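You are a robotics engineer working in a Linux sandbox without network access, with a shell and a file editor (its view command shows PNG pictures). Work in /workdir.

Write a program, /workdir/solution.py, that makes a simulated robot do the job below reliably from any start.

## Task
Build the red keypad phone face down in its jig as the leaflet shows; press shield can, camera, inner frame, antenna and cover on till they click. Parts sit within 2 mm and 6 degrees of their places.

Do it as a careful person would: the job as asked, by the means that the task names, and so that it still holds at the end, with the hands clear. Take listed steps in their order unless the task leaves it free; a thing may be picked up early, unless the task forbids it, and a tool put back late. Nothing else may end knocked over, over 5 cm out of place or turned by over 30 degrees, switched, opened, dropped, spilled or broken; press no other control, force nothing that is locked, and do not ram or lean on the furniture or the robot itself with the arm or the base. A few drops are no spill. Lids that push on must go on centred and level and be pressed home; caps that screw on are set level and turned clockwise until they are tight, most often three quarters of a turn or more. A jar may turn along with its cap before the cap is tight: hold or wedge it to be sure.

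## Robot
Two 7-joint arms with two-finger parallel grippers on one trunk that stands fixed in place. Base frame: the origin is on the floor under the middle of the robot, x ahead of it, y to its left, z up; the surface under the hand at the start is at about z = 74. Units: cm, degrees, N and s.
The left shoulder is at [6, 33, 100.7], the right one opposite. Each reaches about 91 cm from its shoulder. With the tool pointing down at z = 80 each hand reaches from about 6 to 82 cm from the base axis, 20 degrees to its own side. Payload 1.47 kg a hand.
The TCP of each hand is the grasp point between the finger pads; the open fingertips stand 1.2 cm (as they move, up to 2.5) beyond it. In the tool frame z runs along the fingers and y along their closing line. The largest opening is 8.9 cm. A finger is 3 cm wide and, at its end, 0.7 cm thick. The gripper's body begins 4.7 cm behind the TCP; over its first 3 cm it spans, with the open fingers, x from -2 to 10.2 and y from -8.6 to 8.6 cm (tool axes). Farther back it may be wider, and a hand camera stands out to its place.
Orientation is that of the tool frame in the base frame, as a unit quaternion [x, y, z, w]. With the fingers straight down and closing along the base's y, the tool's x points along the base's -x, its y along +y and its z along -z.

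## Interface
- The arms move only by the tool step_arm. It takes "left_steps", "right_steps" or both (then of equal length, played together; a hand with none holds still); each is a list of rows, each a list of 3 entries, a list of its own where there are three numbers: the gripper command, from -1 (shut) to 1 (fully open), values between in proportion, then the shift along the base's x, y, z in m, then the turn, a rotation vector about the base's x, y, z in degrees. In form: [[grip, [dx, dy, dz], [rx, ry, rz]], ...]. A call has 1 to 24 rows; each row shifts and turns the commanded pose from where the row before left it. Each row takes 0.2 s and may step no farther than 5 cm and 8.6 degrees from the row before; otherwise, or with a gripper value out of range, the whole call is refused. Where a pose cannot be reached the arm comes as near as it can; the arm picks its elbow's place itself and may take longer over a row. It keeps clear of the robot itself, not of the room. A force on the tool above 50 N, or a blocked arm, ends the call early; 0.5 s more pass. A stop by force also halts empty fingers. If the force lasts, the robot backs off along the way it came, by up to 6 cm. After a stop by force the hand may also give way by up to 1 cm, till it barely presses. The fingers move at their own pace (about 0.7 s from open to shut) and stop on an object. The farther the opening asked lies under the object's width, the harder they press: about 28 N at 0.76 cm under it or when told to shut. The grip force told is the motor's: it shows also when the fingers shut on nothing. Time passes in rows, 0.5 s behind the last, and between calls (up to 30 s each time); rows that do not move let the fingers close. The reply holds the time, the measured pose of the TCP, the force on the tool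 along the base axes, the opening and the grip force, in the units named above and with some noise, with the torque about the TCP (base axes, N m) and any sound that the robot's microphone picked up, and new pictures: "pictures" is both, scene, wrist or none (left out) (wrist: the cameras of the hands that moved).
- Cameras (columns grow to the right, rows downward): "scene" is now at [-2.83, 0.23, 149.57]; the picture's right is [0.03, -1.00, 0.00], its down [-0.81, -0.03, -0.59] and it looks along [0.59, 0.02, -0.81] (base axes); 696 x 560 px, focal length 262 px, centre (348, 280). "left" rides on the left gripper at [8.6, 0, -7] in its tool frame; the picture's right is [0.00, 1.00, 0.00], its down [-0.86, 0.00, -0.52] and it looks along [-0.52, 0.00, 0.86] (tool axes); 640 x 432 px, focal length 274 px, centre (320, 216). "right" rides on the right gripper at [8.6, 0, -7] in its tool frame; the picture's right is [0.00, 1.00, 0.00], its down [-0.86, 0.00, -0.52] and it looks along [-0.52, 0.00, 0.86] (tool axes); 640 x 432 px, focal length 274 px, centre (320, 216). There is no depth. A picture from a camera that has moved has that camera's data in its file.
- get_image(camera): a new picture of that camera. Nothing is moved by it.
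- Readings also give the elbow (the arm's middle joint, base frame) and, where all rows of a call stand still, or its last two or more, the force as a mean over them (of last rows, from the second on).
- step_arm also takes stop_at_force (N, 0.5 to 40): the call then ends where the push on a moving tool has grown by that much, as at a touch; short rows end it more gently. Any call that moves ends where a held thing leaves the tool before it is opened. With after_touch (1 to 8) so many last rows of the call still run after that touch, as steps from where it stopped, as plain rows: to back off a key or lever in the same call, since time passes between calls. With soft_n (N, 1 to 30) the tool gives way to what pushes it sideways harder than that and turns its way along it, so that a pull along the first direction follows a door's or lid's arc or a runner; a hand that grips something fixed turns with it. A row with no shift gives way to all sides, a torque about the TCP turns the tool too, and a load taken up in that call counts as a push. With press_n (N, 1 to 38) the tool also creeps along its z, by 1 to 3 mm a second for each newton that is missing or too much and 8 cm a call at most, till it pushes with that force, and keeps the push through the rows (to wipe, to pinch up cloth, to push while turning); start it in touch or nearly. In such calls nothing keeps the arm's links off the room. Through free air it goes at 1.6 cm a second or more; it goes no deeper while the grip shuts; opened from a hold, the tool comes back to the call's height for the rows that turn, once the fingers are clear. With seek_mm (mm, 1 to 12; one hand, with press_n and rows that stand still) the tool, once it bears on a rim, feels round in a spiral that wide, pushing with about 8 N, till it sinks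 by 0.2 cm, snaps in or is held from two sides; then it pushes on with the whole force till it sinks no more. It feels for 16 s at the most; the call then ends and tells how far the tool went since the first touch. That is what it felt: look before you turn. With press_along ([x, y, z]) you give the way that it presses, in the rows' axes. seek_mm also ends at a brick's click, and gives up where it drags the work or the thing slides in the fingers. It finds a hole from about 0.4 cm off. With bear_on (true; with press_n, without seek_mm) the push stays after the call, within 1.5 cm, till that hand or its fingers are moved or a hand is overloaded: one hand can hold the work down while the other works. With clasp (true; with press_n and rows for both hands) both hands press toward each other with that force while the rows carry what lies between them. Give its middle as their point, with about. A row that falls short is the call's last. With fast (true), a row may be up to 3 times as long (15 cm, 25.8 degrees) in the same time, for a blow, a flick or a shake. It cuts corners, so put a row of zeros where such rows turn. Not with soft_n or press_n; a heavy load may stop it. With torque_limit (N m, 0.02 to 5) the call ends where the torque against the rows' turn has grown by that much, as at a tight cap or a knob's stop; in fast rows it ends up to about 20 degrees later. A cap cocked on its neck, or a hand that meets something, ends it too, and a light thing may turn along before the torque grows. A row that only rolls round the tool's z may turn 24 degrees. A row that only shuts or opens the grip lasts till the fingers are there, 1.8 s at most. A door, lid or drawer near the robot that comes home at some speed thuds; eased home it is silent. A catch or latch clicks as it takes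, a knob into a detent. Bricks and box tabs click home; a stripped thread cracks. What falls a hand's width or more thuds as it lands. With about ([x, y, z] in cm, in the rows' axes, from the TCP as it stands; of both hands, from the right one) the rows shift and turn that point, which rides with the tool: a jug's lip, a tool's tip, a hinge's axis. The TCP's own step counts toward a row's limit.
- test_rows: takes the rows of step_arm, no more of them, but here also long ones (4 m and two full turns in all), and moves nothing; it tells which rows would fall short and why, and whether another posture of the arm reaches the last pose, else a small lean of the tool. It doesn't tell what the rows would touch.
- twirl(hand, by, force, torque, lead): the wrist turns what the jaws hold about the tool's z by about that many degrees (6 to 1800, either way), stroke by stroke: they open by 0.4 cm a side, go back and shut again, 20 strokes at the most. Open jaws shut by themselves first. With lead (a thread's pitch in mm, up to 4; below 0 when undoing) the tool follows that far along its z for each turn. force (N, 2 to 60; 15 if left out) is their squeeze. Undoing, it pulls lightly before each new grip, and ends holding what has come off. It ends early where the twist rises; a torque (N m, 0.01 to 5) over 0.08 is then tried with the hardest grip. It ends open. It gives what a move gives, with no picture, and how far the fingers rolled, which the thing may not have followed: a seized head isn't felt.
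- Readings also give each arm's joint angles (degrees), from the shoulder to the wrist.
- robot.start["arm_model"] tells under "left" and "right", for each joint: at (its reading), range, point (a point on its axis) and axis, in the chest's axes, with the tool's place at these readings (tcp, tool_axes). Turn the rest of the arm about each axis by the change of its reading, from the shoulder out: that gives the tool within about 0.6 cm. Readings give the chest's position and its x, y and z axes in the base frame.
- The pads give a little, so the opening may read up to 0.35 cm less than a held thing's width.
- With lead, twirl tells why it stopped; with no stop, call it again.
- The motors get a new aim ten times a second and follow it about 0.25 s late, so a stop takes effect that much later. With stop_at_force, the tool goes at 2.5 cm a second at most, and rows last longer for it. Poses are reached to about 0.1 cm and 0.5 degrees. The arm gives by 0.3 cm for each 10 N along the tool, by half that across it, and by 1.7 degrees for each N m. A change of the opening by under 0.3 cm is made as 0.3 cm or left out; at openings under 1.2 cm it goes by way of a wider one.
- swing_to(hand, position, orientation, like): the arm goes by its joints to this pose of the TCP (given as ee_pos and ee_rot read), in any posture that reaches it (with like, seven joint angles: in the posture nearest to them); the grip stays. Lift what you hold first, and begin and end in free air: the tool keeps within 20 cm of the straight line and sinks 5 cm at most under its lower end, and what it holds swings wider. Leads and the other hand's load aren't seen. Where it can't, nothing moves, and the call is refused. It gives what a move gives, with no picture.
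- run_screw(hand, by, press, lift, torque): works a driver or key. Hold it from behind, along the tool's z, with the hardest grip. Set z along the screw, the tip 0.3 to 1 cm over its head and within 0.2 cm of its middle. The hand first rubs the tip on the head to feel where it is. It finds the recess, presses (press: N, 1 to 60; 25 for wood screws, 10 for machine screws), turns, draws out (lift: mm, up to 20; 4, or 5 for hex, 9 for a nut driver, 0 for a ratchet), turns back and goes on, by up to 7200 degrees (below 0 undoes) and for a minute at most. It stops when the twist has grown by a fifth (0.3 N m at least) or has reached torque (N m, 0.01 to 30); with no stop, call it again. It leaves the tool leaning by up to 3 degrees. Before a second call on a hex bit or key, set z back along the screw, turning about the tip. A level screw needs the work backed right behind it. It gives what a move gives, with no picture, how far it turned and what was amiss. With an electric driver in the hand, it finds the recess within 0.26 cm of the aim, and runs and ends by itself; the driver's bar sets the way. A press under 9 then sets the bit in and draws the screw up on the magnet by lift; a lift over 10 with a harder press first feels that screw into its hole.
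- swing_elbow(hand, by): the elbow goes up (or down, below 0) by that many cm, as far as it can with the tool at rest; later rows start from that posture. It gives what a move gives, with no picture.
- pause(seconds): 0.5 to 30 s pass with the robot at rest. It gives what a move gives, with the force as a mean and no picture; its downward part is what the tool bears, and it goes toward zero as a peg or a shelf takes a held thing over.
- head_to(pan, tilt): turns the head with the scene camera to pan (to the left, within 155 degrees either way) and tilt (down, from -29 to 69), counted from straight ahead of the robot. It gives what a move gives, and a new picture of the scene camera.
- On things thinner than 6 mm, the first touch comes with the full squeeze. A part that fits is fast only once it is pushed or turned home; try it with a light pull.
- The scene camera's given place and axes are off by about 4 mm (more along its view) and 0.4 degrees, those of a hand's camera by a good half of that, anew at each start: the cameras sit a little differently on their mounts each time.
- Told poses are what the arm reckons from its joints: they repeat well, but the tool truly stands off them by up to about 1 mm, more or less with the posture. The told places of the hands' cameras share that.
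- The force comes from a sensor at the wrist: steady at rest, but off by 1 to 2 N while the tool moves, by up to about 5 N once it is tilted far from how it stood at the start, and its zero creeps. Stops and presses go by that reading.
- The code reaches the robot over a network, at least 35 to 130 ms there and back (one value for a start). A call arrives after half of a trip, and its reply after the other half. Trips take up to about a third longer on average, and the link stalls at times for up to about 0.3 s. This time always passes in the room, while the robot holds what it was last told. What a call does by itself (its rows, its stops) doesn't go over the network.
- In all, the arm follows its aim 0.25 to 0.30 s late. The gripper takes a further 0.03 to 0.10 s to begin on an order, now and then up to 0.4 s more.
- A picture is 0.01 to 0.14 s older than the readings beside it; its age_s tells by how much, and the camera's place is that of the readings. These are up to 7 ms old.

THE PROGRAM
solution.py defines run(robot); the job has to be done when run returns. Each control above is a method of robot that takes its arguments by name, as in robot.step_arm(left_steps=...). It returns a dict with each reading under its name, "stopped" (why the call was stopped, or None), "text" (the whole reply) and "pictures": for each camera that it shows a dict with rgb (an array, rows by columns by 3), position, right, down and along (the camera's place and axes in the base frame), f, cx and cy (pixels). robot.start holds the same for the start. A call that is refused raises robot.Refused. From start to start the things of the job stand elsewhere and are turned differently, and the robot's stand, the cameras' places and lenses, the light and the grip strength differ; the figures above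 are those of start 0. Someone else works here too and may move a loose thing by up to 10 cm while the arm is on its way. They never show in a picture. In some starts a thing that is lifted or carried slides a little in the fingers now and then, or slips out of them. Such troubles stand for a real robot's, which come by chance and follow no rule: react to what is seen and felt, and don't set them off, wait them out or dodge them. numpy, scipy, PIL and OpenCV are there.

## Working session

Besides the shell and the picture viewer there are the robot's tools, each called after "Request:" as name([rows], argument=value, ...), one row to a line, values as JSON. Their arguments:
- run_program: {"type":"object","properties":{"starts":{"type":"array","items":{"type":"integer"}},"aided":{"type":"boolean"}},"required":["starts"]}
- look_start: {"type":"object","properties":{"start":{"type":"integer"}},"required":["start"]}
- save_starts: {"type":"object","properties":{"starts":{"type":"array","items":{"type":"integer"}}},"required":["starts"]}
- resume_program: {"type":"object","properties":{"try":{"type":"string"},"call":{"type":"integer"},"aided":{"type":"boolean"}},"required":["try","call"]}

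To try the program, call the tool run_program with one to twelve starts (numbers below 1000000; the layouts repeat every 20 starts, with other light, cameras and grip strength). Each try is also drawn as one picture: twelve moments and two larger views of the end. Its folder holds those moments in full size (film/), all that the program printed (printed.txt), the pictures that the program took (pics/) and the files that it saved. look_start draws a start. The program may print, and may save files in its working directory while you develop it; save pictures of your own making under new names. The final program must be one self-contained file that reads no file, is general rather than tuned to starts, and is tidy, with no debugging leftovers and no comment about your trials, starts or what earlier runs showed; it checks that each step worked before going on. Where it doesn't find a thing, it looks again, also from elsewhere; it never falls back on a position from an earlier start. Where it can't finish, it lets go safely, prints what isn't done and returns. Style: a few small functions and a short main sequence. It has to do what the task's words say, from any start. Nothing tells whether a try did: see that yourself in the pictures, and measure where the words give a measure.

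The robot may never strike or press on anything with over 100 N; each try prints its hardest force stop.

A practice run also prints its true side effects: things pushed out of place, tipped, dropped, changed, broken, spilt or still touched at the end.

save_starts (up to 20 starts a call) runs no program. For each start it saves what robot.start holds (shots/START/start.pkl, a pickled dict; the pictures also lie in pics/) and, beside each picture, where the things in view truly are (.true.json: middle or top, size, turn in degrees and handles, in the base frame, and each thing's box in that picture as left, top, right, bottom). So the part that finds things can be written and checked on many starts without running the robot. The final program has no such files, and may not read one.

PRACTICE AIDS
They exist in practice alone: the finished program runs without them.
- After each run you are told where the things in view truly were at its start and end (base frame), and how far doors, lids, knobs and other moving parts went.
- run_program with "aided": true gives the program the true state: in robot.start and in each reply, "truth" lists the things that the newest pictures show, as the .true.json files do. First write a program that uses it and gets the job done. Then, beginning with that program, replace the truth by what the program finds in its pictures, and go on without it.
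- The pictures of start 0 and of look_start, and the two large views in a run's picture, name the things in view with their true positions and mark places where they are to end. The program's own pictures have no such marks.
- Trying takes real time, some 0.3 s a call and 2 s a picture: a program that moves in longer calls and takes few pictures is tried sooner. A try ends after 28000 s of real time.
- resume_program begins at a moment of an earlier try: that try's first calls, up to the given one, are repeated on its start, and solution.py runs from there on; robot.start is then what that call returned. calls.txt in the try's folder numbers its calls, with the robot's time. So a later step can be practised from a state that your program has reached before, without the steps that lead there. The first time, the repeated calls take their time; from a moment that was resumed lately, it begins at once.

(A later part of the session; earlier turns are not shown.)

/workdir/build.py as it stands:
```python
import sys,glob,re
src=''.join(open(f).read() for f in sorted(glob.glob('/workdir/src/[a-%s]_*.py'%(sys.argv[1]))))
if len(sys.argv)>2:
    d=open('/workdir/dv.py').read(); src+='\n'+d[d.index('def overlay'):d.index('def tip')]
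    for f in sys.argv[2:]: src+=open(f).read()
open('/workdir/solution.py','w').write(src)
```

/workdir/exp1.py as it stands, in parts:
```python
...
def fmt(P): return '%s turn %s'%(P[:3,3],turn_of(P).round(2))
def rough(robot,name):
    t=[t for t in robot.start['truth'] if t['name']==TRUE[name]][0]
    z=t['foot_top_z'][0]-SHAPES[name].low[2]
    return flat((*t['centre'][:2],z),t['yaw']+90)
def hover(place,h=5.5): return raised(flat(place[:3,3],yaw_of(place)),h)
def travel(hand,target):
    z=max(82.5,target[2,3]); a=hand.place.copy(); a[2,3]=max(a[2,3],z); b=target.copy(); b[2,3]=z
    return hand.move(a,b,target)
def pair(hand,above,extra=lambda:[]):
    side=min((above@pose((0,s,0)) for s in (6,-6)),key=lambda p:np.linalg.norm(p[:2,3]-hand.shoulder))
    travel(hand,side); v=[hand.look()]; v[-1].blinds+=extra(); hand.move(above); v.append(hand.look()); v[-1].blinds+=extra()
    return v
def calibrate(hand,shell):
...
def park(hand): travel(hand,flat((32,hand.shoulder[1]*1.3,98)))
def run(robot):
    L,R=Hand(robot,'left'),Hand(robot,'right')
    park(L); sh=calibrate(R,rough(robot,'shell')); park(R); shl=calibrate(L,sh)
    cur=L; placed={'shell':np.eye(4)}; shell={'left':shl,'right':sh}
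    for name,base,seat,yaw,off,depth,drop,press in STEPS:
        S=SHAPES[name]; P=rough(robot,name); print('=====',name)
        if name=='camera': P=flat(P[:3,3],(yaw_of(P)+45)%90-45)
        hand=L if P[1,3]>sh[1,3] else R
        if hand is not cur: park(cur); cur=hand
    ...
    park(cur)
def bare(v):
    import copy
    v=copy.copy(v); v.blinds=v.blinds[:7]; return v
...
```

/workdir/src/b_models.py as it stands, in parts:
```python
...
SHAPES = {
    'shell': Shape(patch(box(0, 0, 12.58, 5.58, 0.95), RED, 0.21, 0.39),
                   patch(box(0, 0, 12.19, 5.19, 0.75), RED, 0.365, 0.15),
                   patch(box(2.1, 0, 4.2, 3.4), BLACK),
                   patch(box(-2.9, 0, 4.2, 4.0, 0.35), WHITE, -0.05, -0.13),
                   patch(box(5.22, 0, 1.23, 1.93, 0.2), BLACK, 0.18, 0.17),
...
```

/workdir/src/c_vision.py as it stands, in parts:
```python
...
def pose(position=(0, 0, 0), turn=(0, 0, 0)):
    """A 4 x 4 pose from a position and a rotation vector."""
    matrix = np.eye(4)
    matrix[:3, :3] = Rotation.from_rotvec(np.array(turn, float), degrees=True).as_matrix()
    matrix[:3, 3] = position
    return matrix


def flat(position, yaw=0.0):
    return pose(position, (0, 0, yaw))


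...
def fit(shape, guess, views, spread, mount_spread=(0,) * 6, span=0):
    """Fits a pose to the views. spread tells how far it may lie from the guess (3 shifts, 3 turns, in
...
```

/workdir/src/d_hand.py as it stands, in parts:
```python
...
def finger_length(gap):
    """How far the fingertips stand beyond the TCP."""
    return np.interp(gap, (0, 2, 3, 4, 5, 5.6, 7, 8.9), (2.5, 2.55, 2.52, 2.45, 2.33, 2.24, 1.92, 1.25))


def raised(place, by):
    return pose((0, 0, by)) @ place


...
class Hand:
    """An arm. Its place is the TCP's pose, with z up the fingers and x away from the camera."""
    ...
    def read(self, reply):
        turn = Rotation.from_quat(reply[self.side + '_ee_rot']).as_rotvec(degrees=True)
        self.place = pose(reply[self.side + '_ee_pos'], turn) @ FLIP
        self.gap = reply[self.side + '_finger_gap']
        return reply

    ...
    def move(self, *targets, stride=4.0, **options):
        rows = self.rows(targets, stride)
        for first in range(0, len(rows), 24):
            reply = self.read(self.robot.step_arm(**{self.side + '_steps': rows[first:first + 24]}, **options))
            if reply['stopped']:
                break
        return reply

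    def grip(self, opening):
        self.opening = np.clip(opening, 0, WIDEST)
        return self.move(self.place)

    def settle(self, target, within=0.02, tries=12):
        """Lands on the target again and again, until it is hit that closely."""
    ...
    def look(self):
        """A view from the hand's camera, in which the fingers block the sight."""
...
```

```bash
cd /workdir; grep -v "^left_\|^right_" runs/007_start2/printed.txt | sed 's/: the force on the tool changed.*tool got//' | cut -c1-220; ls runs/007_start2
```

```text
cal [48.937 -6.01  75.18 ] turn [0.   0.   0.05] 0.8848307118101839 mount [-0.033 -0.078 -0.122] turn [-0.29  0.24  0.25]
touch stopped in row 6 (right hand) 4.56 0.18762231577535715
cal [49.02  -5.946 75.403] turn [ 0.    0.   -0.11] 0.8796296296296297 mount [ 0.146 -0.124 -0.062] turn [-0.16 -0.13  0.16]
touch stopped in row 8 (left hand) 4.56 -0.04557555238793043
===== keymat
found [ 37.933 -16.496  75.743] turn [0.   0.   0.05] 0.9418457648546145
gap 3.67 4.48 0.0 [0.1, -0.6, 2.9] moved [-0.027 -0.001 -2.397] turn [ 0.11 -0.   -0.29] was [ 0.008 -0.002 -2.297] turn [ 0.11 -0.11 -0.29]
held [-0.184 -0.036 -2.317] turn [ 0.11 -0.11 -0.08] 0.058823529411764705
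held free [-0.211  0.012 -2.369] turn [ 0.33  0.37 -0.08] 0.04643962848297214
base [-0.028  0.022  0.043] turn [ 0.    0.   -0.04] 0.8140770252324038
held again [-0.309  0.066 -2.338] turn [ 0.11 -0.11 -0.65] 0.09538461538461539
hover [0.032 0.018 0.282] turn [ 0.   -0.11 -0.31]
open 4.87 [0.4, 0.0, 0.1] []
RESULT keymat [ 0.26   0.27  -0.079] turn [ 2.81 -4.38  1.21] 0.3254901960784314
===== screen
found [36.012 12.54  75.582] turn [ 0.    0.   -0.06] 0.9954597048808173
gap 3.75 4.6 0.0 [-0.2, 0.0, 0.2] moved [ 0.381  2.737 -3.787] turn [-0.38 -1.52 87.18] was [ 0.372  2.747 -3.787] turn [-0.38 -1.52 87.18]
held [ 0.314  2.668 -3.796] turn [-0.39 -1.52 87.83] 0.11977715877437325
held free [ 0.405  2.637 -3.721] turn [-0.57 -2.95 87.18] 0.15254237288135594
base [ 0.007 -0.007 -0.023] turn [ 0.    0.   -0.12] 0.8919925512104283
held again [ 0.193  2.796 -3.784] turn [-0.37 -1.52 86.86] 0.3008595988538682
hover [-4.274  1.82   1.812] turn [ 0.19 -0.35  3.  ]
down None [-1.095  2.989 -0.129] turn [ 0.87 -0.06  7.63] [0.0, 0.0, 0.4]
open 4.96 [0.0, -0.1, 0.7] []
RESULT screen [-0.202  0.075  0.533] turn [ 3.44  2.27 -0.93] 0.2383654937570942
===== earpiece
found [ 46.972 -24.513  75.604] turn [ 0.  0. -0.] 0.9112903225806451
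gap 0.76 1.59 0.0 [0.3, -0.4, 2.5] moved [ 0.917 -0.023 -2.524] turn [-0.23 -0.11 -0.  ] was [ 0.952  0.006 -2.402] turn [-0.23 -0.23 -0.12]
held [ 0.952  0.006 -2.402] turn [-0.23 -0.23 -0.12] 0.0
held free [ 0.952  0.006 -2.402] turn [-0.23 -0.23 -0.12] 0.0
base [ 0.011 -0.007  0.003] turn [ 0.    0.   -0.07] 0.8608490566037735
held again [ 1.086  0.005 -2.381] turn [-0.23 -0.23 -0.1 ] 0.2702702702702703
hover [-0.012 -0.002  0.379] turn [-0.11 -0.23 -0.08]
down stopped in row 5 (right hand) [-0.011 -0.032 -0.02 ] turn [ 0.34  0.23 -0.08] [0.5, 0.2, 0.9]
open 1.93 [0.5, 0.1, 1.5] []
RESULT earpiece [-0.041 -0.004 -0.264] turn [5.52 1.68 3.78] 0.5161290322580645
===== main board
found [49.468 12.552 75.334] turn [ 0.    0.   -0.14] 0.9410058027079303
gap 4.2 5.0 0.2 [0.6, 1.0, 4.1] moved [-0.092 -0.003 -2.446] turn [ 0.11  0.   -0.14] was [ 0.044  0.038 -2.216] turn [-0.11  0.11 -0.02]
held [ 0.197  0.224 -2.204] turn [-0.11  0.11  0.23] 0.19718309859154928
held free [ 0.136  0.267 -2.17 ] turn [0.8  1.77 0.66] 0.22121896162528218
base [-0.015  0.025  0.004] turn [0.   0.   0.15] 0.6666666666666666
held again [ 0.201  0.158 -2.264] turn [-0.11  0.11  0.49] 0.14788732394366197
hover [0.022 0.025 0.377] turn [ 0.34 -0.23 -0.13]
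down stopped in row 5 (left hand) [0.012 0.017 0.096] turn [-0.12 -0.23 -0.13] [0.1, 0.1, 1.2]
open 5.35 [0.0, 0.1, 0.3] []
RESULT main board [-0.101 -0.155 -0.07 ] turn [-0.44 -0.98  0.01] 0.33945841392649906
===== shield can
found [ 53.91  -16.521  75.373] turn [0.   0.   0.11] 0.8701456310679612
gap 2.16 3.0 0.1 [0.5, -1.0, 2.7] moved [-0.036 -0.021 -2.517] turn [-0.23  0.34 -0.24] was [-0.004 -0.04  -2.267] turn [-0.23  0.34 -0.24]
held [ 0.043 -0.041 -2.261] turn [-0.23  0.34 -0.88] 0.12598425196850394
held free [ 0.045 -0.041 -2.26 ] turn [ 0.04  0.34 -0.97] 0.12992125984251968
base [-0.18   0.096 -0.051] turn [0.   0.   0.18] 0.3322475570032573
held again [-0.065 -0.005 -2.277] turn [-0.23  0.34 -0.32] 0.12156862745098039
hover [ 0.007 -0.002  0.366] turn [ 0.11  0.11 -0.32]
down None [-0.003  0.007 -0.294] turn [0.11 0.11 0.14] [0.4, -0.3, 0.2]
press clock: 225.3
open 3.36 [-0.4, -1.9, -0.1] []
RESULT shield can [-0.304  0.257  0.131] turn [-0.07 -1.25 -0.33] 0.22451456310679613
===== camera
found [33.642 -8.923 75.177] turn [  0.     0.   -36.95] 0.8346774193548387
gap 1.2 1.185 18.0 [0.3, -0.1, 0.1] moved [-0.022 -0.025 -2.263] turn [0.25 0.33 0.14] was [ 0.    -0.021 -2.283] turn [0.25 0.33 0.14]
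held [ 0.034 -0.053 -2.276] turn [ 0.25  0.33 -0.04] 0.6666666666666666
held free [ 0.004 -0.056 -2.24 ] turn [ 0.5  -0.01 -0.09] 0.6708860759493671
base [ 0.102 -0.017  0.09 ] turn [0.  0.  0.1] 0.39751552795031053
held again [-0.147  0.106 -2.299] turn [ 0.25  0.33 -0.13] 0.5164835164835165
hover [ 0.033 -0.006  0.382] turn [-0.21 -0.13 -0.28]
down None [-0.041 -0.037 -0.337] turn [-0.21  0.44  0.18] [0.2, 0.1, -0.1]
press clock: 254.0
open 1.6 [0.1, 0.3, 2.5] []
RESULT camera [ 0.197  0.02  -0.279] turn [-2.44 -4.84 -0.48] 0.6814516129032258
===== sim card
found [ 39.382 -25.045  75.413] turn [0.   0.   0.42] 0.919047619047619
gap 1.71 2.5 0.2 [0.0, 0.2, 0.1] moved [ 0.022  0.035 -2.467] turn [-0.   -0.   -0.38] was [ 0.012  0.035 -2.467] turn [-0.   -0.   -0.38]
held [ 0.011  0.035 -2.467] turn [-0.   -0.   -0.39] 0.0
held free [-0.046  0.036 -2.514] turn [ 0.08 -0.06 -0.41] 0.018018018018018018
base [-0.11   0.092 -0.017] turn [0.   0.   0.18] 0.4450704225352113
held again [ 0.079  0.048 -2.457] turn [-0.   -0.   -0.38] 0.2702702702702703
hover [ 0.011 -0.027  0.262] turn [-0.46 -0.46 -0.04]
open 2.91 [0.3, 0.1, 0.0] []
RESULT sim card [-0.651 -0.362  0.627] turn [0.9  0.19 0.38] 0.29523809523809524
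===== motor
found [ 53.982 -24.505  75.907] turn [0.   0.   0.19] 0.9151785714285714
gap 1.48 1.5 17.8 [0.1, 0.2, 0.1] moved [-0.622 -0.006 -2.174] turn [-0.   -0.13 90.35] was [-0.622 -0.006 -2.174] turn [-0.   -0.13 90.35]
held [-0.63  -0.055 -2.172] turn [-0.   -0.13 90.51] 1.0
held free [-0.672 -0.059 -2.125] turn [-0.8  -0.61 90.51] 1.0
base [ 0.087 -0.012  0.041] turn [0.   0.   0.14] 0.5963020030816641
held again [-0.623 -0.024 -2.165] turn [-0.   -0.13 90.48] 0.9069767441860465
hover [-0.021  0.009  0.353] turn [-0.41 -0.08  0.12]
down None [ 0.009  0.007 -0.322] turn [ 0.08 -0.08  0.12] [0.2, 0.2, 0.3]
open 1.93 [0.3, 0.2, 0.3] []
RESULT motor [-0.166  0.201 -0.355] turn [-10.   -11.19   0.4 ] 0.9642857142857143
===== inner frame
found [49.491  4.062 75.004] turn [ 0.    0.   -0.15] 0.9970972423802612
gap 5.12 5.1 27.6 [0.2, 0.4, 0.2] moved [ 0.009  0.006 -1.986] turn [ 0.11 -0.23  0.2 ] was [-0.011 -0.004 -1.996] turn [ 0.11 -0.23  0.2 ]
held [ 0.038  0.046 -1.987] turn [ 0.11 -0.23  0.19] 0.9476923076923077
held free [ 0.043  0.045 -1.993] turn [ 0.31 -0.34  0.21] 0.9446153846153846
base [-0.133 -0.056 -0.073] turn [0.   0.   0.17] 0.5856573705179283
held again [-0.001  0.025 -1.982] turn [ 0.12 -0.23  0.13] 0.8773006134969326
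hover [0.012 0.013 0.333] turn [ 0.   -0.23  0.41]
down stopped in row 4 (left hand) [0.021 0.009 0.223] turn [-0.11  0.11 -0.16] [1.2, 0.5, 0.8]
press clock: 338.8
open 5.52 [0.1, 0.1, 0.0] []
RESULT inner frame [0.072 0.011 0.234] turn [ 0.18 -0.05 -0.23] 0.8766716196136701
===== antenna
found [ 53.972 -31.987  75.718] turn [ 0.    0.   -0.02] 0.9985294117647059
gap 1.79 2.58 0.0 [0.0, -0.8, 3.9] moved [-0.003  0.028 -2.562] turn [0.11 0.11 0.1 ] was [ 0.032 -0.017 -2.372] turn [ 0.23  0.   -0.02]
held [ 0.032 -0.017 -2.372] turn [ 0.23  0.   -0.02] 0.0
held free [ 0.032 -0.017 -2.372] turn [ 0.23  0.   -0.02] 0.0
base [-0.077 -0.015  0.159] turn [ 0.    0.   -0.02] 0.8256880733944955
held again [ 0.309 -0.017 -2.328] turn [ 0.23 -0.    0.23] 0.18636363636363637
hover [0.009 0.017 0.385] turn [ 0.34 -0.   -0.37]
down None [ 0.019  0.017 -0.244] turn [-0.23  0.    0.2 ] [-0.1, 0.3, 1.7]
press clock: 371.2
open 2.91 [-0.1, 0.1, 0.4] []
RESULT antenna [ 0.625 -0.19  -0.199] turn [ 2.3  23.86  2.61] 0.27794117647058825
===== loudspeaker
found [ 46.955 -16.506  75.667] turn [0. 0. 0.] 0.9268867924528302
gap 1.99 1.92 21.7 [0.0, 0.4, -0.2] moved [ 0.024 -0.012 -2.333] turn [ 0.34 -0.23 -0.11] was [ 0.024 -0.002 -2.313] turn [ 0.34 -0.23 -0.11]
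held [ 0.028 -0.033 -2.312] turn [ 0.34 -0.23 -0.11] 0.9166666666666666
held free [ 0.023 -0.034 -2.307] turn [ 0.39 -0.21 -0.11] 0.921875
base [-0.024 -0.048  0.163] turn [ 0.   0.  -0.1] 0.9735849056603774
held again [-0.022  0.007 -2.314] turn [ 0.34 -0.23 -0.11] 0.9842105263157894
hover [ 0.006 -0.021  0.356] turn [ 0.   -0.    0.04]
down stopped in row 5 (right hand) [0.065 0.053 0.086] turn [ 0.11 -0.23  0.04] [0.0, -0.3, 4.3]
open 2.27 [0.1, 0.4, -0.1] []
RESULT loudspeaker [ 0.094 -0.01   0.002] turn [-0.31  0.11 -0.  ] 0.910377358490566
===== battery
found [35.981  4.051 75.734] turn [ 0.    0.   -0.18] 0.9528301886792453
gap 3.61 3.58 27.2 [0.2, 0.2, 0.6] moved [-0.033  0.011 -2.246] turn [-0.    0.11  0.28] was [-0.033  0.011 -2.246] turn [-0.    0.11 -0.3 ]
held [ 0.024  0.051 -2.235] turn [ 0.    0.11 -0.03] 0.8597285067873304
held free [ 0.036  0.048 -2.246] turn [ 0.65 -0.09  0.09] 0.8416289592760181
base [-0.002 -0.002  0.163] turn [ 0.    0.   -0.21] 0.9065420560747663
held again [-0.037  0.064 -2.243] turn [ 0.    0.11 -0.05] 0.9497716894977168
hover [-0.017 -0.004  0.287] turn [ 0.12 -0.34  0.39]
down stopped in row 4 (left hand) [ 0.006 -0.043  0.247] turn [ 0.11  0.11 -0.19] [0.0, 0.2, 0.6]
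open 4.0 [0.2, 0.3, 0.3] []
RESULT battery [ 0.178 -0.107  0.014] turn [-1.28 -0.23 -0.78] 0.9163265306122449
===== cover
found [46.425 26.045 76.046] turn [ -0.    -0.   -90.31] 0.9967532467532467
gap 4.79 5.58 0.1 [-0.4, 0.2, -0.1] moved [-5.183  6.387 -6.43 ] turn [ -0.16  -0.   -19.59] was [-5.183  6.387 -6.43 ] turn [ -0.16  -0.   -19.59]
held [-5.3    6.037 -6.449] turn [ -0.16  -0.   -19.58] 0.1475054229934924
held free [-5.327  6.06  -6.6  ] turn [  0.46  -1.04 -19.9 ] 0.175704989154013
base [-0.096 -0.012  0.369] turn [0.   0.   0.02] 0.8885542168674698
held again [-5.491  5.805 -6.466] turn [ -0.16  -0.   -19.41] 0.16812227074235808
hover [ 0.027 -0.006  0.397] turn [-0.05 -0.01 -0.1 ]
down None [ 0.04  -0.01  -0.323] turn [-0.05 -0.01  0.02] [-0.1, 0.3, 0.1]
press clock: 475.9
open 5.99 [-0.4, 0.0, 0.4] []
RESULT cover [ 0.225 -0.226 -0.378] turn [-5.02 -4.15 -0.63] 0.26666666666666666
calls.txt
film
film.png
o01_cal.png
o02_cal.png
o03_found_keymat.png
o04_held_keymat.png
o05_base_keymat.png
o06_done_keymat.png
o07_found_screen.png
o08_held_screen.png
o09_base_screen.png
o10_done_screen.png
o11_found_earpiece.png
o12_held_earpiece.png
o13_base_earpiece.png
o14_done_earpiece.png
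o15_found_main_board.png
o16_held_main_board.png
o17_base_main_board.png
o18_done_main_board.png
o19_found_shield_can.png
o20_held_shield_can.png
o21_base_shield_can.png
o22_done_shield_can.png
o23_found_camera.png
o24_held_camera.png
o25_base_camera.png
o26_done_camera.png
o27_found_sim_card.png
o28_held_sim_card.png
o29_base_sim_card.png
o30_done_sim_card.png
o31_found_motor.png
o32_held_motor.png
o33_base_motor.png
o34_done_motor.png
o35_found_inner_frame.png
o36_held_inner_frame.png
o37_base_inner_frame.png
o38_done_inner_frame.png
o39_found_antenna.png
o40_held_antenna.png
o41_base_antenna.png
o42_done_antenna.png
o43_found_loudspeaker.png
o44_held_loudspeaker.png
o45_base_loudspeaker.png
o46_done_loudspeaker.png
o47_found_battery.png
o48_held_battery.png
o49_base_battery.png
o50_done_battery.png
o51_found_cover.png
o52_held_cover.png
o53_base_cover.png
o54_done_cover.png
pics
printed.txt
solution.py
```

```bash
cd /workdir; sed -n 60,100p runs/007_start2/calls.txt | cut -c1-400; ls runs/007_start2/pics | head -8
```

```text
60 80.0 s step_arm
61 83.4 s step_arm
62 83.5 s get_image
63 84.3 s step_arm
64 84.3 s get_image
65 85.9 s step_arm
66 86.7 s step_arm
67 87.5 s step_arm
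68 88.3 s step_arm
69 89.1 s step_arm
70 90.0 s step_arm
71 90.8 s step_arm
72 91.6 s step_arm
73 92.4 s step_arm
74 93.2 s step_arm
75 94.0 s step_arm
76 94.9 s step_arm
77 95.7 s step_arm
78 96.5 s step_arm
79 97.3 s step_arm
80 98.6 s step_arm
81 100.0 s step_arm
82 100.0 s get_image
83 102.2 s step_arm
84 102.2 s get_image
85 103.1 s step_arm
86 103.1 s get_image
87 104.1 s step_arm
88 104.9 s step_arm
89 105.8 s step_arm
90 106.6 s step_arm
91 107.4 s step_arm
92 108.2 s step_arm
93 109.0 s step_arm
94 109.8 s step_arm
95 110.7 s step_arm
96 111.5 s step_arm
97 112.3 s step_arm
98 113.1 s step_arm
99 114.0 s step_arm
100 119.4 s step_arm
000_left.json
000_left.png
000_right.json
000_right.png
000_scene.json
000_scene.png
004_right.json
004_right.png
```

View /workdir/runs/007_start2/film.png

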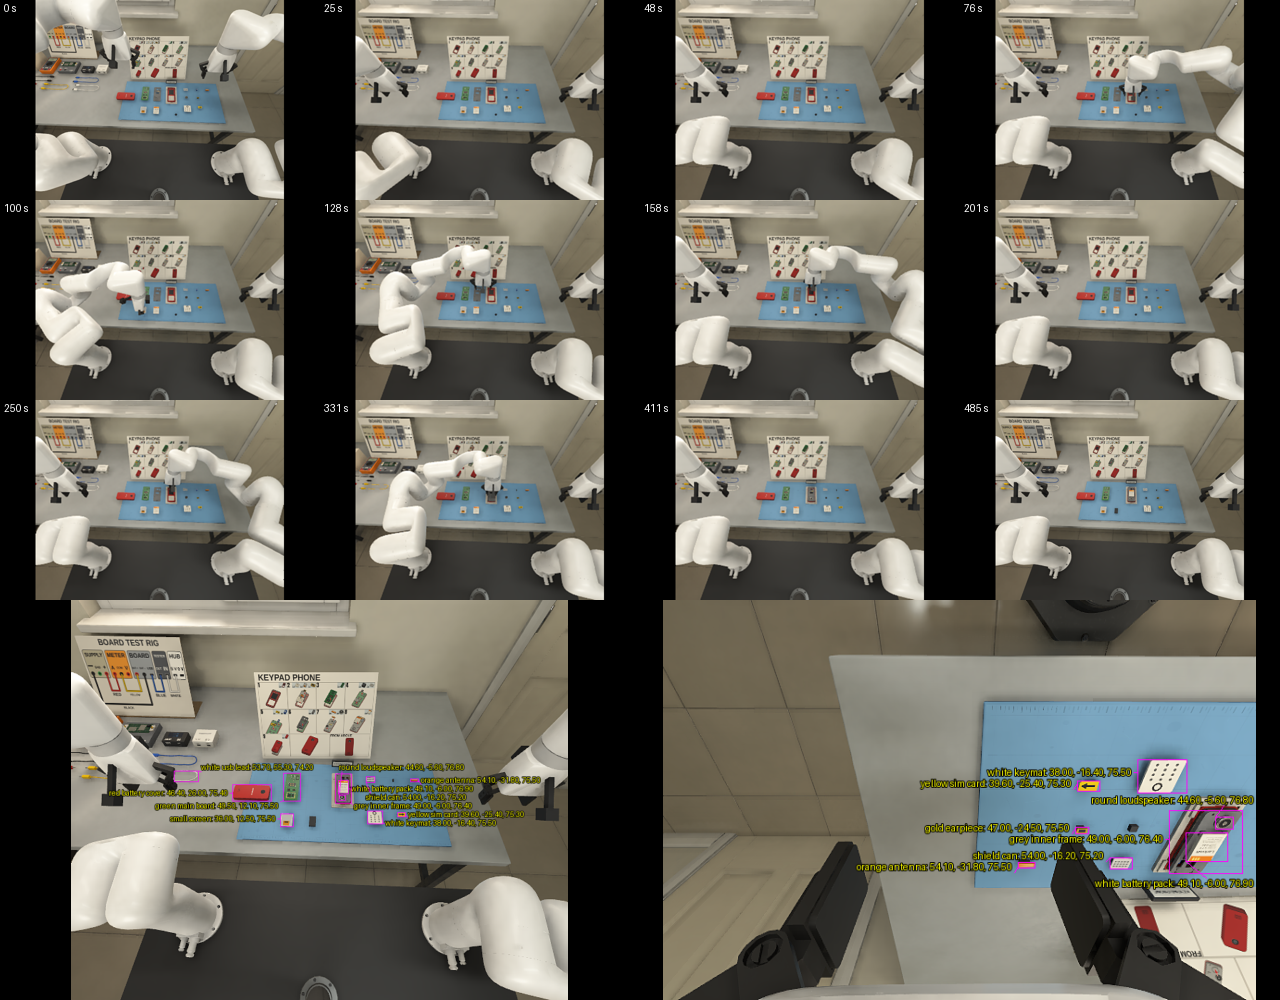

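```bash
cd /workdir; ls runs/007_start2/pics | grep png | tr '\n' ' '; python - <<'E'
import cv2,numpy as np,glob
ims=[cv2.imread(f) for f in ['runs/007_start2/o48_held_battery.png','runs/007_start2/o44_held_loudspeaker.png','runs/007_start2/o24_held_camera.png','runs/007_start2/o32_held_motor.png','runs/007_start2/o36_held_inner_frame.png','runs/007_start2/o04_held_keymat.png']]
cv2.imwrite('v/a.png',np.vstack([np.hstack(ims[:3]),np.hstack(ims[3:])]))
E
```

```text
000_left.png 000_right.png 000_scene.png 004_right.png 006_right.png 008_right.png 011_right.png 013_right.png 021_left.png 024_left.png 026_left.png 029_left.png 031_left.png 039_right.png 041_right.png 048_right.png 051_right.png 053_right.png 069_right.png 072_right.png 076_left.png 078_left.png 099_left.png 101_left.png 103_left.png 126_left.png 128_left.png 132_right.png 134_right.png 144_right.png 146_right.png 149_right.png 159_right.png 161_right.png 165_left.png 167_left.png 178_left.png 180_left.png 182_left.png 194_left.png 196_left.png 200_right.png 202_right.png 208_right.png 211_right.png 213_right.png 228_right.png 230_right.png 232_right.png 234_right.png 241_right.png 243_right.png 245_right.png 259_right.png 261_right.png 263_right.png 265_right.png 274_right.png 276_right.png 278_right.png 286_right.png 288_right.png 290_right.png 292_right.png 299_right.png 302_right.png 304_right.png 313_right.png 315_right.png 319_left.png 321_left.png 328_left.png 330_left.png 332_left.png 345_left.png 347_left.png 351_right.png 353_right.png 359_right.png 361_right.png 363_right.png 374_right.png 376_right.png 378_right.png 380_right.png 386_right.png 388_right.png 391_right.png 407_right.png 409_right.png 413_left.png 415_left.png 423_left.png 425_left.png 427_left.png 441_left.png 443_left.png 445_left.png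 447_left.png 466_left.png 468_left.png 470_left.png 482_left.png 484_left.png 
```

View /workdir/v/a.png

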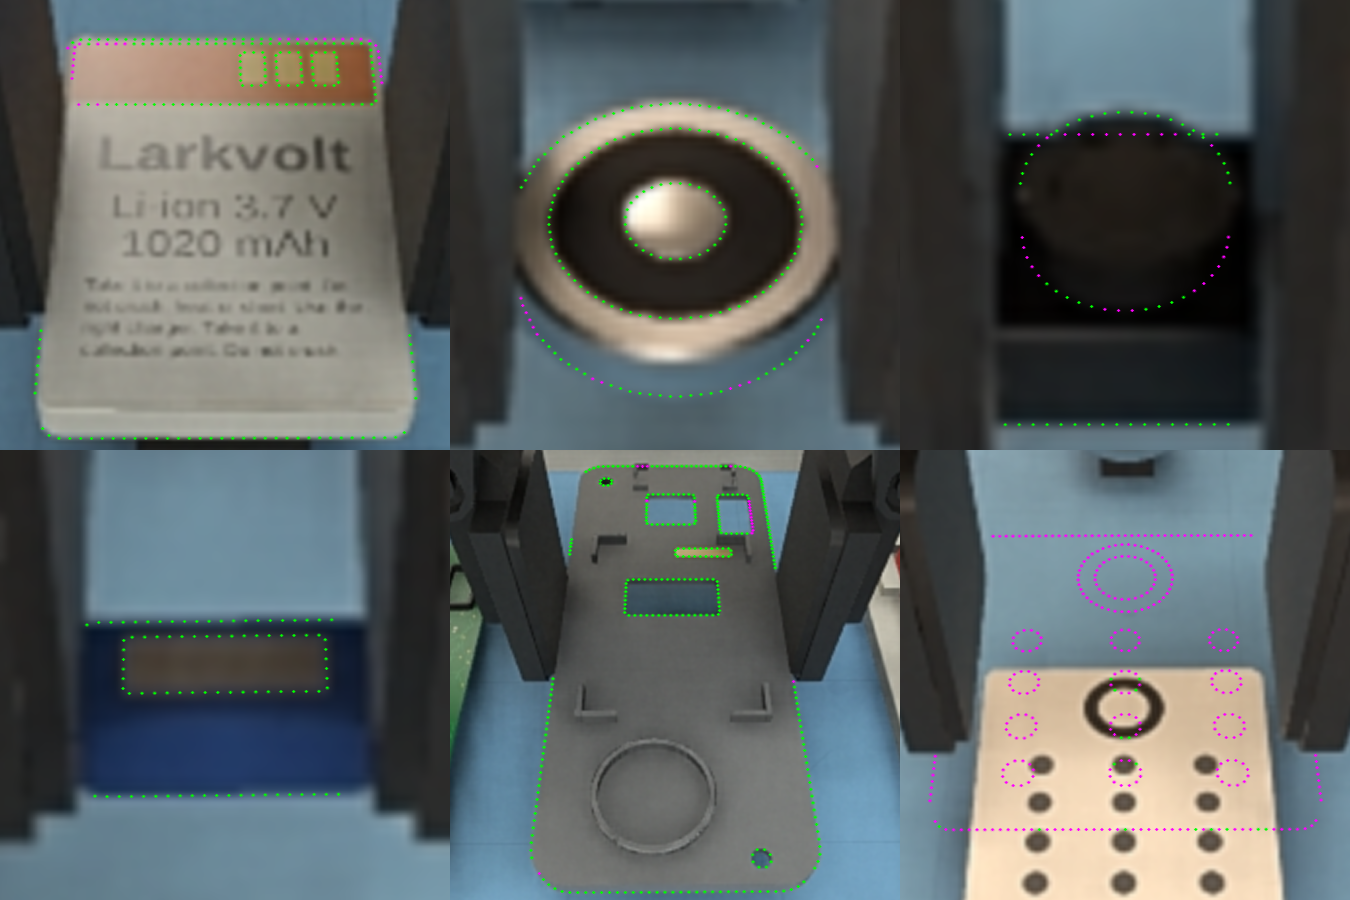

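```bash
cd /workdir; python - <<'E'
s=open('exp1.py').read()
open('expc.py','w').write(s[:s.index('def run(robot)')]+s[s.index('def bare(v)'):])
E
cat > exp2.py <<'E'
def run(robot):
    L,R=Hand(robot,'left'),Hand(robot,'right')
    park(R); sh=calibrate(L,rough(robot,'shell'))
    for p in ((36,12.5,78),(46,26,78),(51,-6,78),(55,30,78)):
        travel(L,flat((p[0],p[1],83)))
        for yaw in (-60,-90,-120,-180,60):
            rows=L.rows([flat((p[0],p[1],83),yaw),flat(p,yaw)],4)[:24]
            r=robot.test_rows(left_steps=rows); print(p,yaw,len(rows),r['text'][:700].replace('\n',' | '))
    hand=L; name='battery'; S=SHAPES[name]; P=rough(robot,name); G=flat((0,0,finger_length(3.6)-.4))
    views=pair(hand,hover(P@G,3)); P,q,_=fit(S,P,views,(.5,.5,.5,0,0,4),span=10); print(fmt(P))
    hand.opening=5; hand.move(raised(P@G,1.2)); hand.grip(5); hand.move(P@G); hand.grip(2.8); hand.move(raised(P@G,2),pose((8,9.5-18+14,2))@P@G if 0 else pose((0,0,2))@P@G)
    T=pose((-1,17,0))@P@G; hand.move(raised(T,3),raised(T,.5)); hand.move(raised(T,-1.2),stride=.15,stop_at_force=3); hand.grip(4.5); hand.move(raised(T,4))
    hand.opening=3.6; c=P[:3,3].copy(); c[2]=75.3; L0=finger_length(3.6)
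    travel(hand,flat(c+(7,0,4+L0))); hand.look(); travel(hand,flat(c+(0,0,2+L0))); hand.look()
    def touch(x,y):
        T=flat(c+(x,y,L0)); hand.move(raised(T,.5)); hand.settle(raised(T,.25),.04,4); a=hand.place[:3,3]-c
        r=hand.move(raised(T,-.5),stride=.1,stop_at_force=2)
        p=hand.place[:3,3]-c-(0,0,L0); print('T',x,round(y,2),a[:2],p,bool(r['stopped']),r['left_force'],hand.gap)
        hand.move(raised(hand.place,.9))
    for y in (-1.9,-2.1): touch(0,y)
    for y in np.arange(-1.4,-.5,.05): touch(0,y)
    for y in np.arange(-3.0,-3.9,-.05): touch(0,y)
    for x in np.arange(2.2,3.2,.07): touch(round(x,2),-2.1)
    hand.move(raised(hand.place,4))
E
python build.py d expc.py exp2.py
```

```text
(no output)
```

Request:
run_program(starts=[2], aided=true)

```text
start 2: the program ran to its end; ended at 336 s after 322 calls; force stops 0; side effects: none; picture: runs/008_start2/film.png
truly, at the start (base frame, cm): gold earpiece middle [47.0, -24.5, 75.5], turned -90.0 degrees; small screen middle [36.0, 12.5, 75.5], turned -90.0 degrees; white keymat middle [38.0, -16.5, 75.5], turned -90.0 degrees; green main board middle [49.5, 12.5, 75.5], turned -90.0 degrees; blue vibration motor middle [54.0, -24.5, 75.6], turned -90.0 degrees; yellow sim card middle [39.5, -25.0, 75.3], turned -90.0 degrees; round loudspeaker middle [47.0, -16.5, 75.5], turned -90.0 degrees; white battery pack middle [36.0, 4.0, 75.5], turned -90.0 degrees; shield can middle [54.0, -16.5, 75.2], turned -90.0 degrees; square camera middle [33.7, -8.9, 75.0], turned -37.0 degrees; grey inner frame middle [49.5, 4.0, 75.0], turned -90.0 degrees; orange antenna middle [54.0, -32.0, 75.5], turned -90.0 degrees; red battery cover middle [46.4, 26.0, 75.4], turned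 180.0 degrees; red face shell middle [49.0, -6.0, 75.9], turned -90.0 degrees; blue job board middle [45.0, -6.0, 75.9], turned -90.0 degrees; keypad phone leaflet middle [73.6, 4.4, 87.3], turned -88.0 degrees
truly, at the end (base frame, cm): gold earpiece middle [47.0, -24.5, 75.5], turned -90.0 degrees; small screen middle [36.0, 12.5, 75.5], turned -90.0 degrees; white keymat middle [38.0, -16.5, 75.5], turned -90.0 degrees; green main board middle [49.5, 12.5, 75.5], turned -90.0 degrees; yellow sim card middle [39.5, -25.0, 75.3], turned -90.0 degrees; round loudspeaker middle [47.0, -16.5, 75.5], turned -90.0 degrees; white battery pack middle [35.0, 21.0, 74.8], turned -90.0 degrees; shield can middle [54.0, -16.5, 75.2], turned -90.0 degrees; square camera middle [33.7, -8.9, 75.0], turned -37.0 degrees; grey inner frame middle [49.5, 4.0, 75.0], turned -90.0 degrees; orange antenna middle [54.0, -32.0, 75.5], turned -90.0 degrees; red battery cover middle [46.4, 26.0, 75.4], turned 180.0 degrees; blue job board middle [45.0, -6.0, 75.9], turned -90.0 degrees; red face shell middle [49.0, -6.0, 75.9], turned -90.0 degrees; keypad phone leaflet middle [73.6, 4.4, 87.3], turned -88.0 degrees
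] [ 0.013 -2.99  -0.018] True [0.1, -0.2, 0.4] 3.61
T 0 -3.05 [ 0.013 -3.07 ] [ 0.053 -3.09  -0.028] True [-0.3, 0.3, 1.0] 3.61
T 0 -3.1 [ 0.003 -3.12 ] [ 0.003 -3.11  -0.018] True [0.0, 0.2, 0.2] 3.61
T 0 -3.15 [-0.017 -3.19 ] [-0.027 -3.24  -0.048] True [-0.4, 0.1, 0.8] 3.61
T 0 -3.2 [ 0.033 -3.24 ] [ 0.043 -3.25   0.002] True [-0.3, 0.0, 0.8] 3.61
T 0 -3.25 [ 0.033 -3.27 ] [ 0.023 -3.27  -0.008] True [-0.2, 0.3, 0.1] 3.61
T 0 -3.3 [ 0.013 -3.33 ] [-0.007 -3.38  -0.028] True [-0.3, 0.1, 0.5] 3.61
T 0 -3.35 [ 0.023 -3.32 ] [ 0.023 -3.37  -0.058] True [-0.4, 0.0, 0.6] 3.61
T 0 -3.4 [-0.017 -3.45 ] [-0.027 -3.43  -0.058] True [-0.4, 0.3, 0.5] 3.61
T 0 -3.45 [ 0.013 -3.43 ] [ 0.013 -3.51  -0.038] True [0.2, 0.5, 0.6] 3.61
T 0 -3.5 [ 0.013 -3.47 ] [-0.017 -3.48  -0.058] True [-0.4, 0.1, 0.4] 3.61
T 0 -3.55 [ 0.013 -3.6  ] [ 0.023 -3.65  -0.138] True [0.1, 0.0, 0.9] 3.61
T 0 -3.6 [-0.027 -3.59 ] [ 0.033 -3.68  -0.288] True [0.5, 0.0, 0.0] 3.61
T 0 -3.65 [ 0.003 -3.63 ] [ 0.043 -3.68  -0.568] False [0.1, 0.0, 0.0] 3.61
T 0 -3.7 [ 0.033 -3.69 ] [ 0.033 -3.76  -0.548] False [0.1, 0.2, 0.2] 3.61
T 0 -3.75 [-0.007 -3.73 ] [ 0.043 -3.77  -0.518] False [0.0, 0.0, 0.2] 3.61
T 0 -3.8 [ 0.033 -3.83 ] [ 0.073 -3.84  -0.578] False [0.2, 0.3, 0.4] 3.61
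T 0 -3.85 [ 0.033 -3.89 ] [ 0.043 -3.91  -0.508] False [-0.3, -0.2, 0.3] 3.61
T 2.2 -2.1 [ 2.163 -2.07 ] [ 2.193 -2.09  -0.008] True [-0.4, 0.2, 0.4] 3.61
T 2.27 -2.1 [ 2.283 -2.08 ] [ 2.303 -2.1   -0.028] True [-0.5, 0.3, 0.6] 3.61
T 2.34 -2.1 [ 2.313 -2.12 ] [ 2.323 -2.15  -0.038] True [-0.2, 0.1, 0.6] 3.61
T 2.41 -2.1 [ 2.393 -2.14 ] [ 2.373 -2.14  -0.018] True [-0.3, 0.0, 0.5] 3.61
T 2.48 -2.1 [ 2.503 -2.14 ] [ 2.493 -2.14  -0.028] True [-0.1, 0.4, 0.3] 3.61
T 2.55 -2.1 [ 2.553 -2.08 ] [ 2.553 -2.07  -0.018] True [0.0, 0.3, 0.7] 3.61
T 2.62 -2.1 [ 2.653 -2.09 ] [ 2.633 -2.08  -0.028] True [0.0, 0.1, 0.6] 3.61
T 2.69 -2.1 [ 2.643 -2.15 ] [ 2.643 -2.14  -0.038] True [-0.3, 0.5, 0.7] 3.61
T 2.76 -2.1 [ 2.743 -2.1  ] [ 2.793 -2.13  -0.018] True [-0.2, -0.1, 0.2] 3.61
T 2.83 -2.1 [ 2.813 -2.15 ] [ 2.823 -2.11  -0.058] True [-0.1, 0.1, 0.4] 3.61
T 2.9 -2.1 [ 2.853 -2.15 ] [ 2.923 -2.05  -0.018] True [-0.1, 0.1, 0.3] 3.61
T 2.97 -2.1 [ 2.993 -2.07 ] [ 2.993 -2.16  -0.008] True [0.0, 0.0, 0.7] 3.61
T 3.04 -2.1 [ 3.053 -2.07 ] [ 3.003 -2.09  -0.008] True [-0.2, 0.0, 0.0] 3.61
T 3.11 -2.1 [ 3.123 -2.1  ] [ 3.093 -2.06  -0.038] True [-0.4, 0.3, 0.7] 3.61
T 3.18 -2.1 [ 3.193 -2.11 ] [ 3.193 -2.11  -0.028] True [-0.1, 0.3, 0.6] 3.61
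```

```bash
cd /workdir; cut -c1-620 runs/008_start2/printed.txt; ls runs/008_start2/pics | tail -4
```

```text
cal [49.038 -5.952 75.39 ] turn [ 0.    0.   -0.07] 0.8789333333333333 mount [ 0.128 -0.119 -0.062] turn [-0.14 -0.06  0.15]
touch stopped in row 8 (left hand): the force on the tool changed by as much as was asked; the commanded pose now lies on the row's line, as far along as the tool got 4.56 0.00674112129713933
(36, 12.5, 78) -60 10 every row is in reach
(36, 12.5, 78) -90 14 left hand would fall short: row 12, 13, 14 (row 12: joint 2, 7 at its end (1 is at the shoulder); short by 0.2 cm and 4.0 degrees; another posture of the arm reaches the last pose)
(36, 12.5, 78) -120 18 left hand would fall short: row 12, 13, 14, 15, 16, 17, 18 (row 12: joint 2, 7 at its end (1 is at the shoulder); short by 0.2 cm and 4.0 degrees; another posture of the arm reaches the last pose)
(36, 12.5, 78) -180 24 left hand would fall short: row 12, 13, 14, 15, 16, 17, 18, 19, 20, 21, 22, 23, 24 (row 12: joint 2, 7 at its end (1 is at the shoulder); short by 0.2 cm and 8.0 degrees; another posture of the arm reaches the last pose)
(36, 12.5, 78) 60 10 every row is in reach
(46, 26, 78) -60 10 left hand would fall short: row 9 (row 9: joint 7 at its end (1 is at the shoulder); short by 1.6 cm and 0.0 degrees; another posture of the arm reaches the last pose)
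(46, 26, 78) -90 14 left hand would fall short: row 9, 10, 11, 12, 13 (row 9: joint 7 at its end (1 is at the shoulder); short by 0.0 cm and 8.0 degrees; another posture of the arm reaches the last pose)
(46, 26, 78) -120 17 left hand would fall short: row 8, 9, 10, 11, 12, 13, 14, 15, 16 (row 8: joint 7 at its end (1 is at the shoulder); short by 0.1 cm and 5.0 degrees; another posture of the arm reaches the last pose)
(46, 26, 78) -180 24 left hand would fall short: row 8, 9, 10, 11, 12, 13, 14, 15, 16, 17, 18, 19, 20, 21, 22, 23, 24 (row 8: joint 7 at its end (1 is at the shoulder); short by 0.0 cm and 4.0 degrees; another posture of the arm reaches the last pose)
(46, 26, 78) 60 10 every row is in reach
(51, -6, 78) -60 10 every row is in reach
(51, -6, 78) -90 14 left hand would fall short: row 11, 12 (row 11: joint 7 at its end (1 is at the shoulder); short by 0.0 cm and 7.0 degrees; another posture of the arm reaches the last pose)
(51, -6, 78) -120 18 left hand would fall short: row 11, 12, 13, 14, 15, 16 (row 11: joint 7 at its end (1 is at the shoulder); short by 0.0 cm and 7.0 degrees; another posture of the arm reaches the last pose)
(51, -6, 78) -180 24 left hand would fall short: row 10, 11, 12, 13, 14, 15, 16, 17, 18, 19, 20, 21, 22, 23 (row 10: joint 7 at its end (1 is at the shoulder); short by 0.0 cm and 4.0 degrees; another posture of the arm reaches the last pose)
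(51, -6, 78) 60 10 every row is in reach
(55, 30, 78) -60 10 left hand would fall short: row 7, 8 (row 7: joint 7 at its end (1 is at the shoulder); short by 0.0 cm and 6.0 degrees; another posture of the arm reaches the last pose)
(55, 30, 78) -90 14 left hand would fall short: row 7, 8, 9, 10, 11, 12 (row 7: joint 7 at its end (1 is at the shoulder); short by 0.0 cm and 6.0 degrees; another posture of the arm reaches the last pose)
(55, 30, 78) -120 18 left hand would fall short: row 7, 8, 9, 10, 11, 12, 13, 14, 15, 16 (row 7: joint 7 at its end (1 is at the shoulder); short by 0.0 cm and 6.0 degrees; another posture of the arm reaches the last pose)
(55, 30, 78) -180 24 left hand would fall short: row 7, 8, 9, 10, 11, 12, 13, 14, 15, 16, 17, 18, 19, 20, 21, 22, 23 (row 7: joint 7 at its end (1 is at the shoulder); short by 0.0 cm and 8.0 degrees; another posture of the arm reaches the last pose)
(55, 30, 78) 60 10 every row is in reach
[35.997  4.05  75.77 ] turn [ 0.    0.   -0.15]
T 0 -1.9 [ 0.003 -1.93 ] [-0.037 -1.93  -0.028] True [0.1, 0.2, 1.1] 3.61
T 0 -2.1 [-0.017 -2.06 ] [ 0.003 -2.07  -0.008] True [-0.3, 0.0, 0.9] 3.61
T 0 -1.4 [ 0.013 -1.47 ] [-0.017 -1.44  -0.008] True [0.2, 0.0, 0.2] 3.61
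T 0 -1.35 [ 0.003 -1.35 ] [ 0.043 -1.35  -0.028] True [-0.3, 0.0, 0.7] 3.61
T 0 -1.3 [ 0.003 -1.27 ] [ 0.013 -1.3   -0.038] True [-0.1, 0.3, 0.5] 3.61
T 0 -1.25 [ 0.013 -1.24 ] [ 0.003 -1.24  -0.028] True [0.0, -0.1, 0.3] 3.61
T 0 -1.2 [-0.017 -1.24 ] [-0.027 -1.28  -0.038] True [-0.3, 0.2, 0.2] 3.61
T 0 -1.15 [ 0.023 -1.2  ] [ 0.023 -1.1   -0.038] True [0.2, 0.4, 0.8] 3.61
T 0 -1.1 [ 0.013 -1.11 ] [-0.097 -1.15  -0.038] True [-0.5, 0.1, 0.8] 3.61
T 0 -1.05 [ 0.043 -1.03 ] [-0.047 -1.04  -0.028] True [-0.2, -0.2, 0.8] 3.61
T 0 -1.0 [-0.007 -1.05 ] [-0.007 -1.02  -0.008] True [-0.3, 0.0, 1.1] 3.61
T 0 -0.95 [ 0.023 -0.91 ] [ 0.023 -0.94  -0.038] True [-0.2, -0.2, 0.7] 3.61
T 0 -0.9 [ 0.033 -0.87 ] [ 0.023 -0.88  -0.048] True [0.1, -0.1, 0.2] 3.61
T 0 -0.85 [ 0.023 -0.88 ] [ 0.043 -0.9   -0.068] True [-0.1, 0.2, 0.4] 3.61
T 0 -0.8 [ 0.013 -0.8  ] [ 0.043 -0.8   -0.078] True [-0.2, 0.1, 0.5] 3.61
T 0 -0.75 [ 0.023 -0.8  ] [ 0.043 -0.72  -0.468] False [0.1, -0.1, 0.1] 3.61
T 0 -0.7 [ 0.023 -0.69 ] [ 0.023 -0.74  -0.218] True [-0.2, 0.3, 0.4] 3.61
T 0 -0.65 [ 0.023 -0.68 ] [-0.007 -0.6   -0.388] False [0.3, 0.0, 0.2] 3.61
T 0 -0.6 [-0.037 -0.61 ] [ 0.013 -0.61  -0.488] False [0.1, 0.1, 0.3] 3.61
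T 0 -0.55 [-0.047 -0.52 ] [ 0.083 -0.54  -0.538] False [0.0, -0.2, 0.2] 3.61
T 0 -3.0 [-0.007 -3.04 ] [ 0.013 -2.99  -0.018] True [0.1, -0.2, 0.4] 3.61
T 0 -3.05 [ 0.013 -3.07 ] [ 0.053 -3.09  -0.028] True [-0.3, 0.3, 1.0] 3.61
T 0 -3.1 [ 0.003 -3.12 ] [ 0.003 -3.11  -0.018] True [0.0, 0.2, 0.2] 3.61
T 0 -3.15 [-0.017 -3.19 ] [-0.027 -3.24  -0.048] True [-0.4, 0.1, 0.8] 3.61
T 0 -3.2 [ 0.033 -3.24 ] [ 0.043 -3.25   0.002] True [-0.3, 0.0, 0.8] 3.61
T 0 -3.25 [ 0.033 -3.27 ] [ 0.023 -3.27  -0.008] True [-0.2, 0.3, 0.1] 3.61
T 0 -3.3 [ 0.013 -3.33 ] [-0.007 -3.38  -0.028] True [-0.3, 0.1, 0.5] 3.61
T 0 -3.35 [ 0.023 -3.32 ] [ 0.023 -3.37  -0.058] True [-0.4, 0.0, 0.6] 3.61
T 0 -3.4 [-0.017 -3.45 ] [-0.027 -3.43  -0.058] True [-0.4, 0.3, 0.5] 3.61
T 0 -3.45 [ 0.013 -3.43 ] [ 0.013 -3.51  -0.038] True [0.2, 0.5, 0.6] 3.61
T 0 -3.5 [ 0.013 -3.47 ] [-0.017 -3.48  -0.058] True [-0.4, 0.1, 0.4] 3.61
T 0 -3.55 [ 0.013 -3.6  ] [ 0.023 -3.65  -0.138] True [0.1, 0.0, 0.9] 3.61
T 0 -3.6 [-0.027 -3.59 ] [ 0.033 -3.68  -0.288] True [0.5, 0.0, 0.0] 3.61
T 0 -3.65 [ 0.003 -3.63 ] [ 0.043 -3.68  -0.568] False [0.1, 0.0, 0.0] 3.61
T 0 -3.7 [ 0.033 -3.69 ] [ 0.033 -3.76  -0.548] False [0.1, 0.2, 0.2] 3.61
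T 0 -3.75 [-0.007 -3.73 ] [ 0.043 -3.77  -0.518] False [0.0, 0.0, 0.2] 3.61
T 0 -3.8 [ 0.033 -3.83 ] [ 0.073 -3.84  -0.578] False [0.2, 0.3, 0.4] 3.61
T 0 -3.85 [ 0.033 -3.89 ] [ 0.043 -3.91  -0.508] False [-0.3, -0.2, 0.3] 3.61
T 2.2 -2.1 [ 2.163 -2.07 ] [ 2.193 -2.09  -0.008] True [-0.4, 0.2, 0.4] 3.61
T 2.27 -2.1 [ 2.283 -2.08 ] [ 2.303 -2.1   -0.028] True [-0.5, 0.3, 0.6] 3.61
T 2.34 -2.1 [ 2.313 -2.12 ] [ 2.323 -2.15  -0.038] True [-0.2, 0.1, 0.6] 3.61
T 2.41 -2.1 [ 2.393 -2.14 ] [ 2.373 -2.14  -0.018] True [-0.3, 0.0, 0.5] 3.61
T 2.48 -2.1 [ 2.503 -2.14 ] [ 2.493 -2.14  -0.028] True [-0.1, 0.4, 0.3] 3.61
T 2.55 -2.1 [ 2.553 -2.08 ] [ 2.553 -2.07  -0.018] True [0.0, 0.3, 0.7] 3.61
T 2.62 -2.1 [ 2.653 -2.09 ] [ 2.633 -2.08  -0.028] True [0.0, 0.1, 0.6] 3.61
T 2.69 -2.1 [ 2.643 -2.15 ] [ 2.643 -2.14  -0.038] True [-0.3, 0.5, 0.7] 3.61
T 2.76 -2.1 [ 2.743 -2.1  ] [ 2.793 -2.13  -0.018] True [-0.2, -0.1, 0.2] 3.61
T 2.83 -2.1 [ 2.813 -2.15 ] [ 2.823 -2.11  -0.058] True [-0.1, 0.1, 0.4] 3.61
T 2.9 -2.1 [ 2.853 -2.15 ] [ 2.923 -2.05  -0.018] True [-0.1, 0.1, 0.3] 3.61
T 2.97 -2.1 [ 2.993 -2.07 ] [ 2.993 -2.16  -0.008] True [0.0, 0.0, 0.7] 3.61
T 3.04 -2.1 [ 3.053 -2.07 ] [ 3.003 -2.09  -0.008] True [-0.2, 0.0, 0.0] 3.61
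T 3.11 -2.1 [ 3.123 -2.1  ] [ 3.093 -2.06  -0.038] True [-0.4, 0.3, 0.7] 3.61
T 3.18 -2.1 [ 3.193 -2.11 ] [ 3.193 -2.11  -0.028] True [-0.1, 0.3, 0.6] 3.61
061_left.json
061_left.png
064_left.json
064_left.png
```

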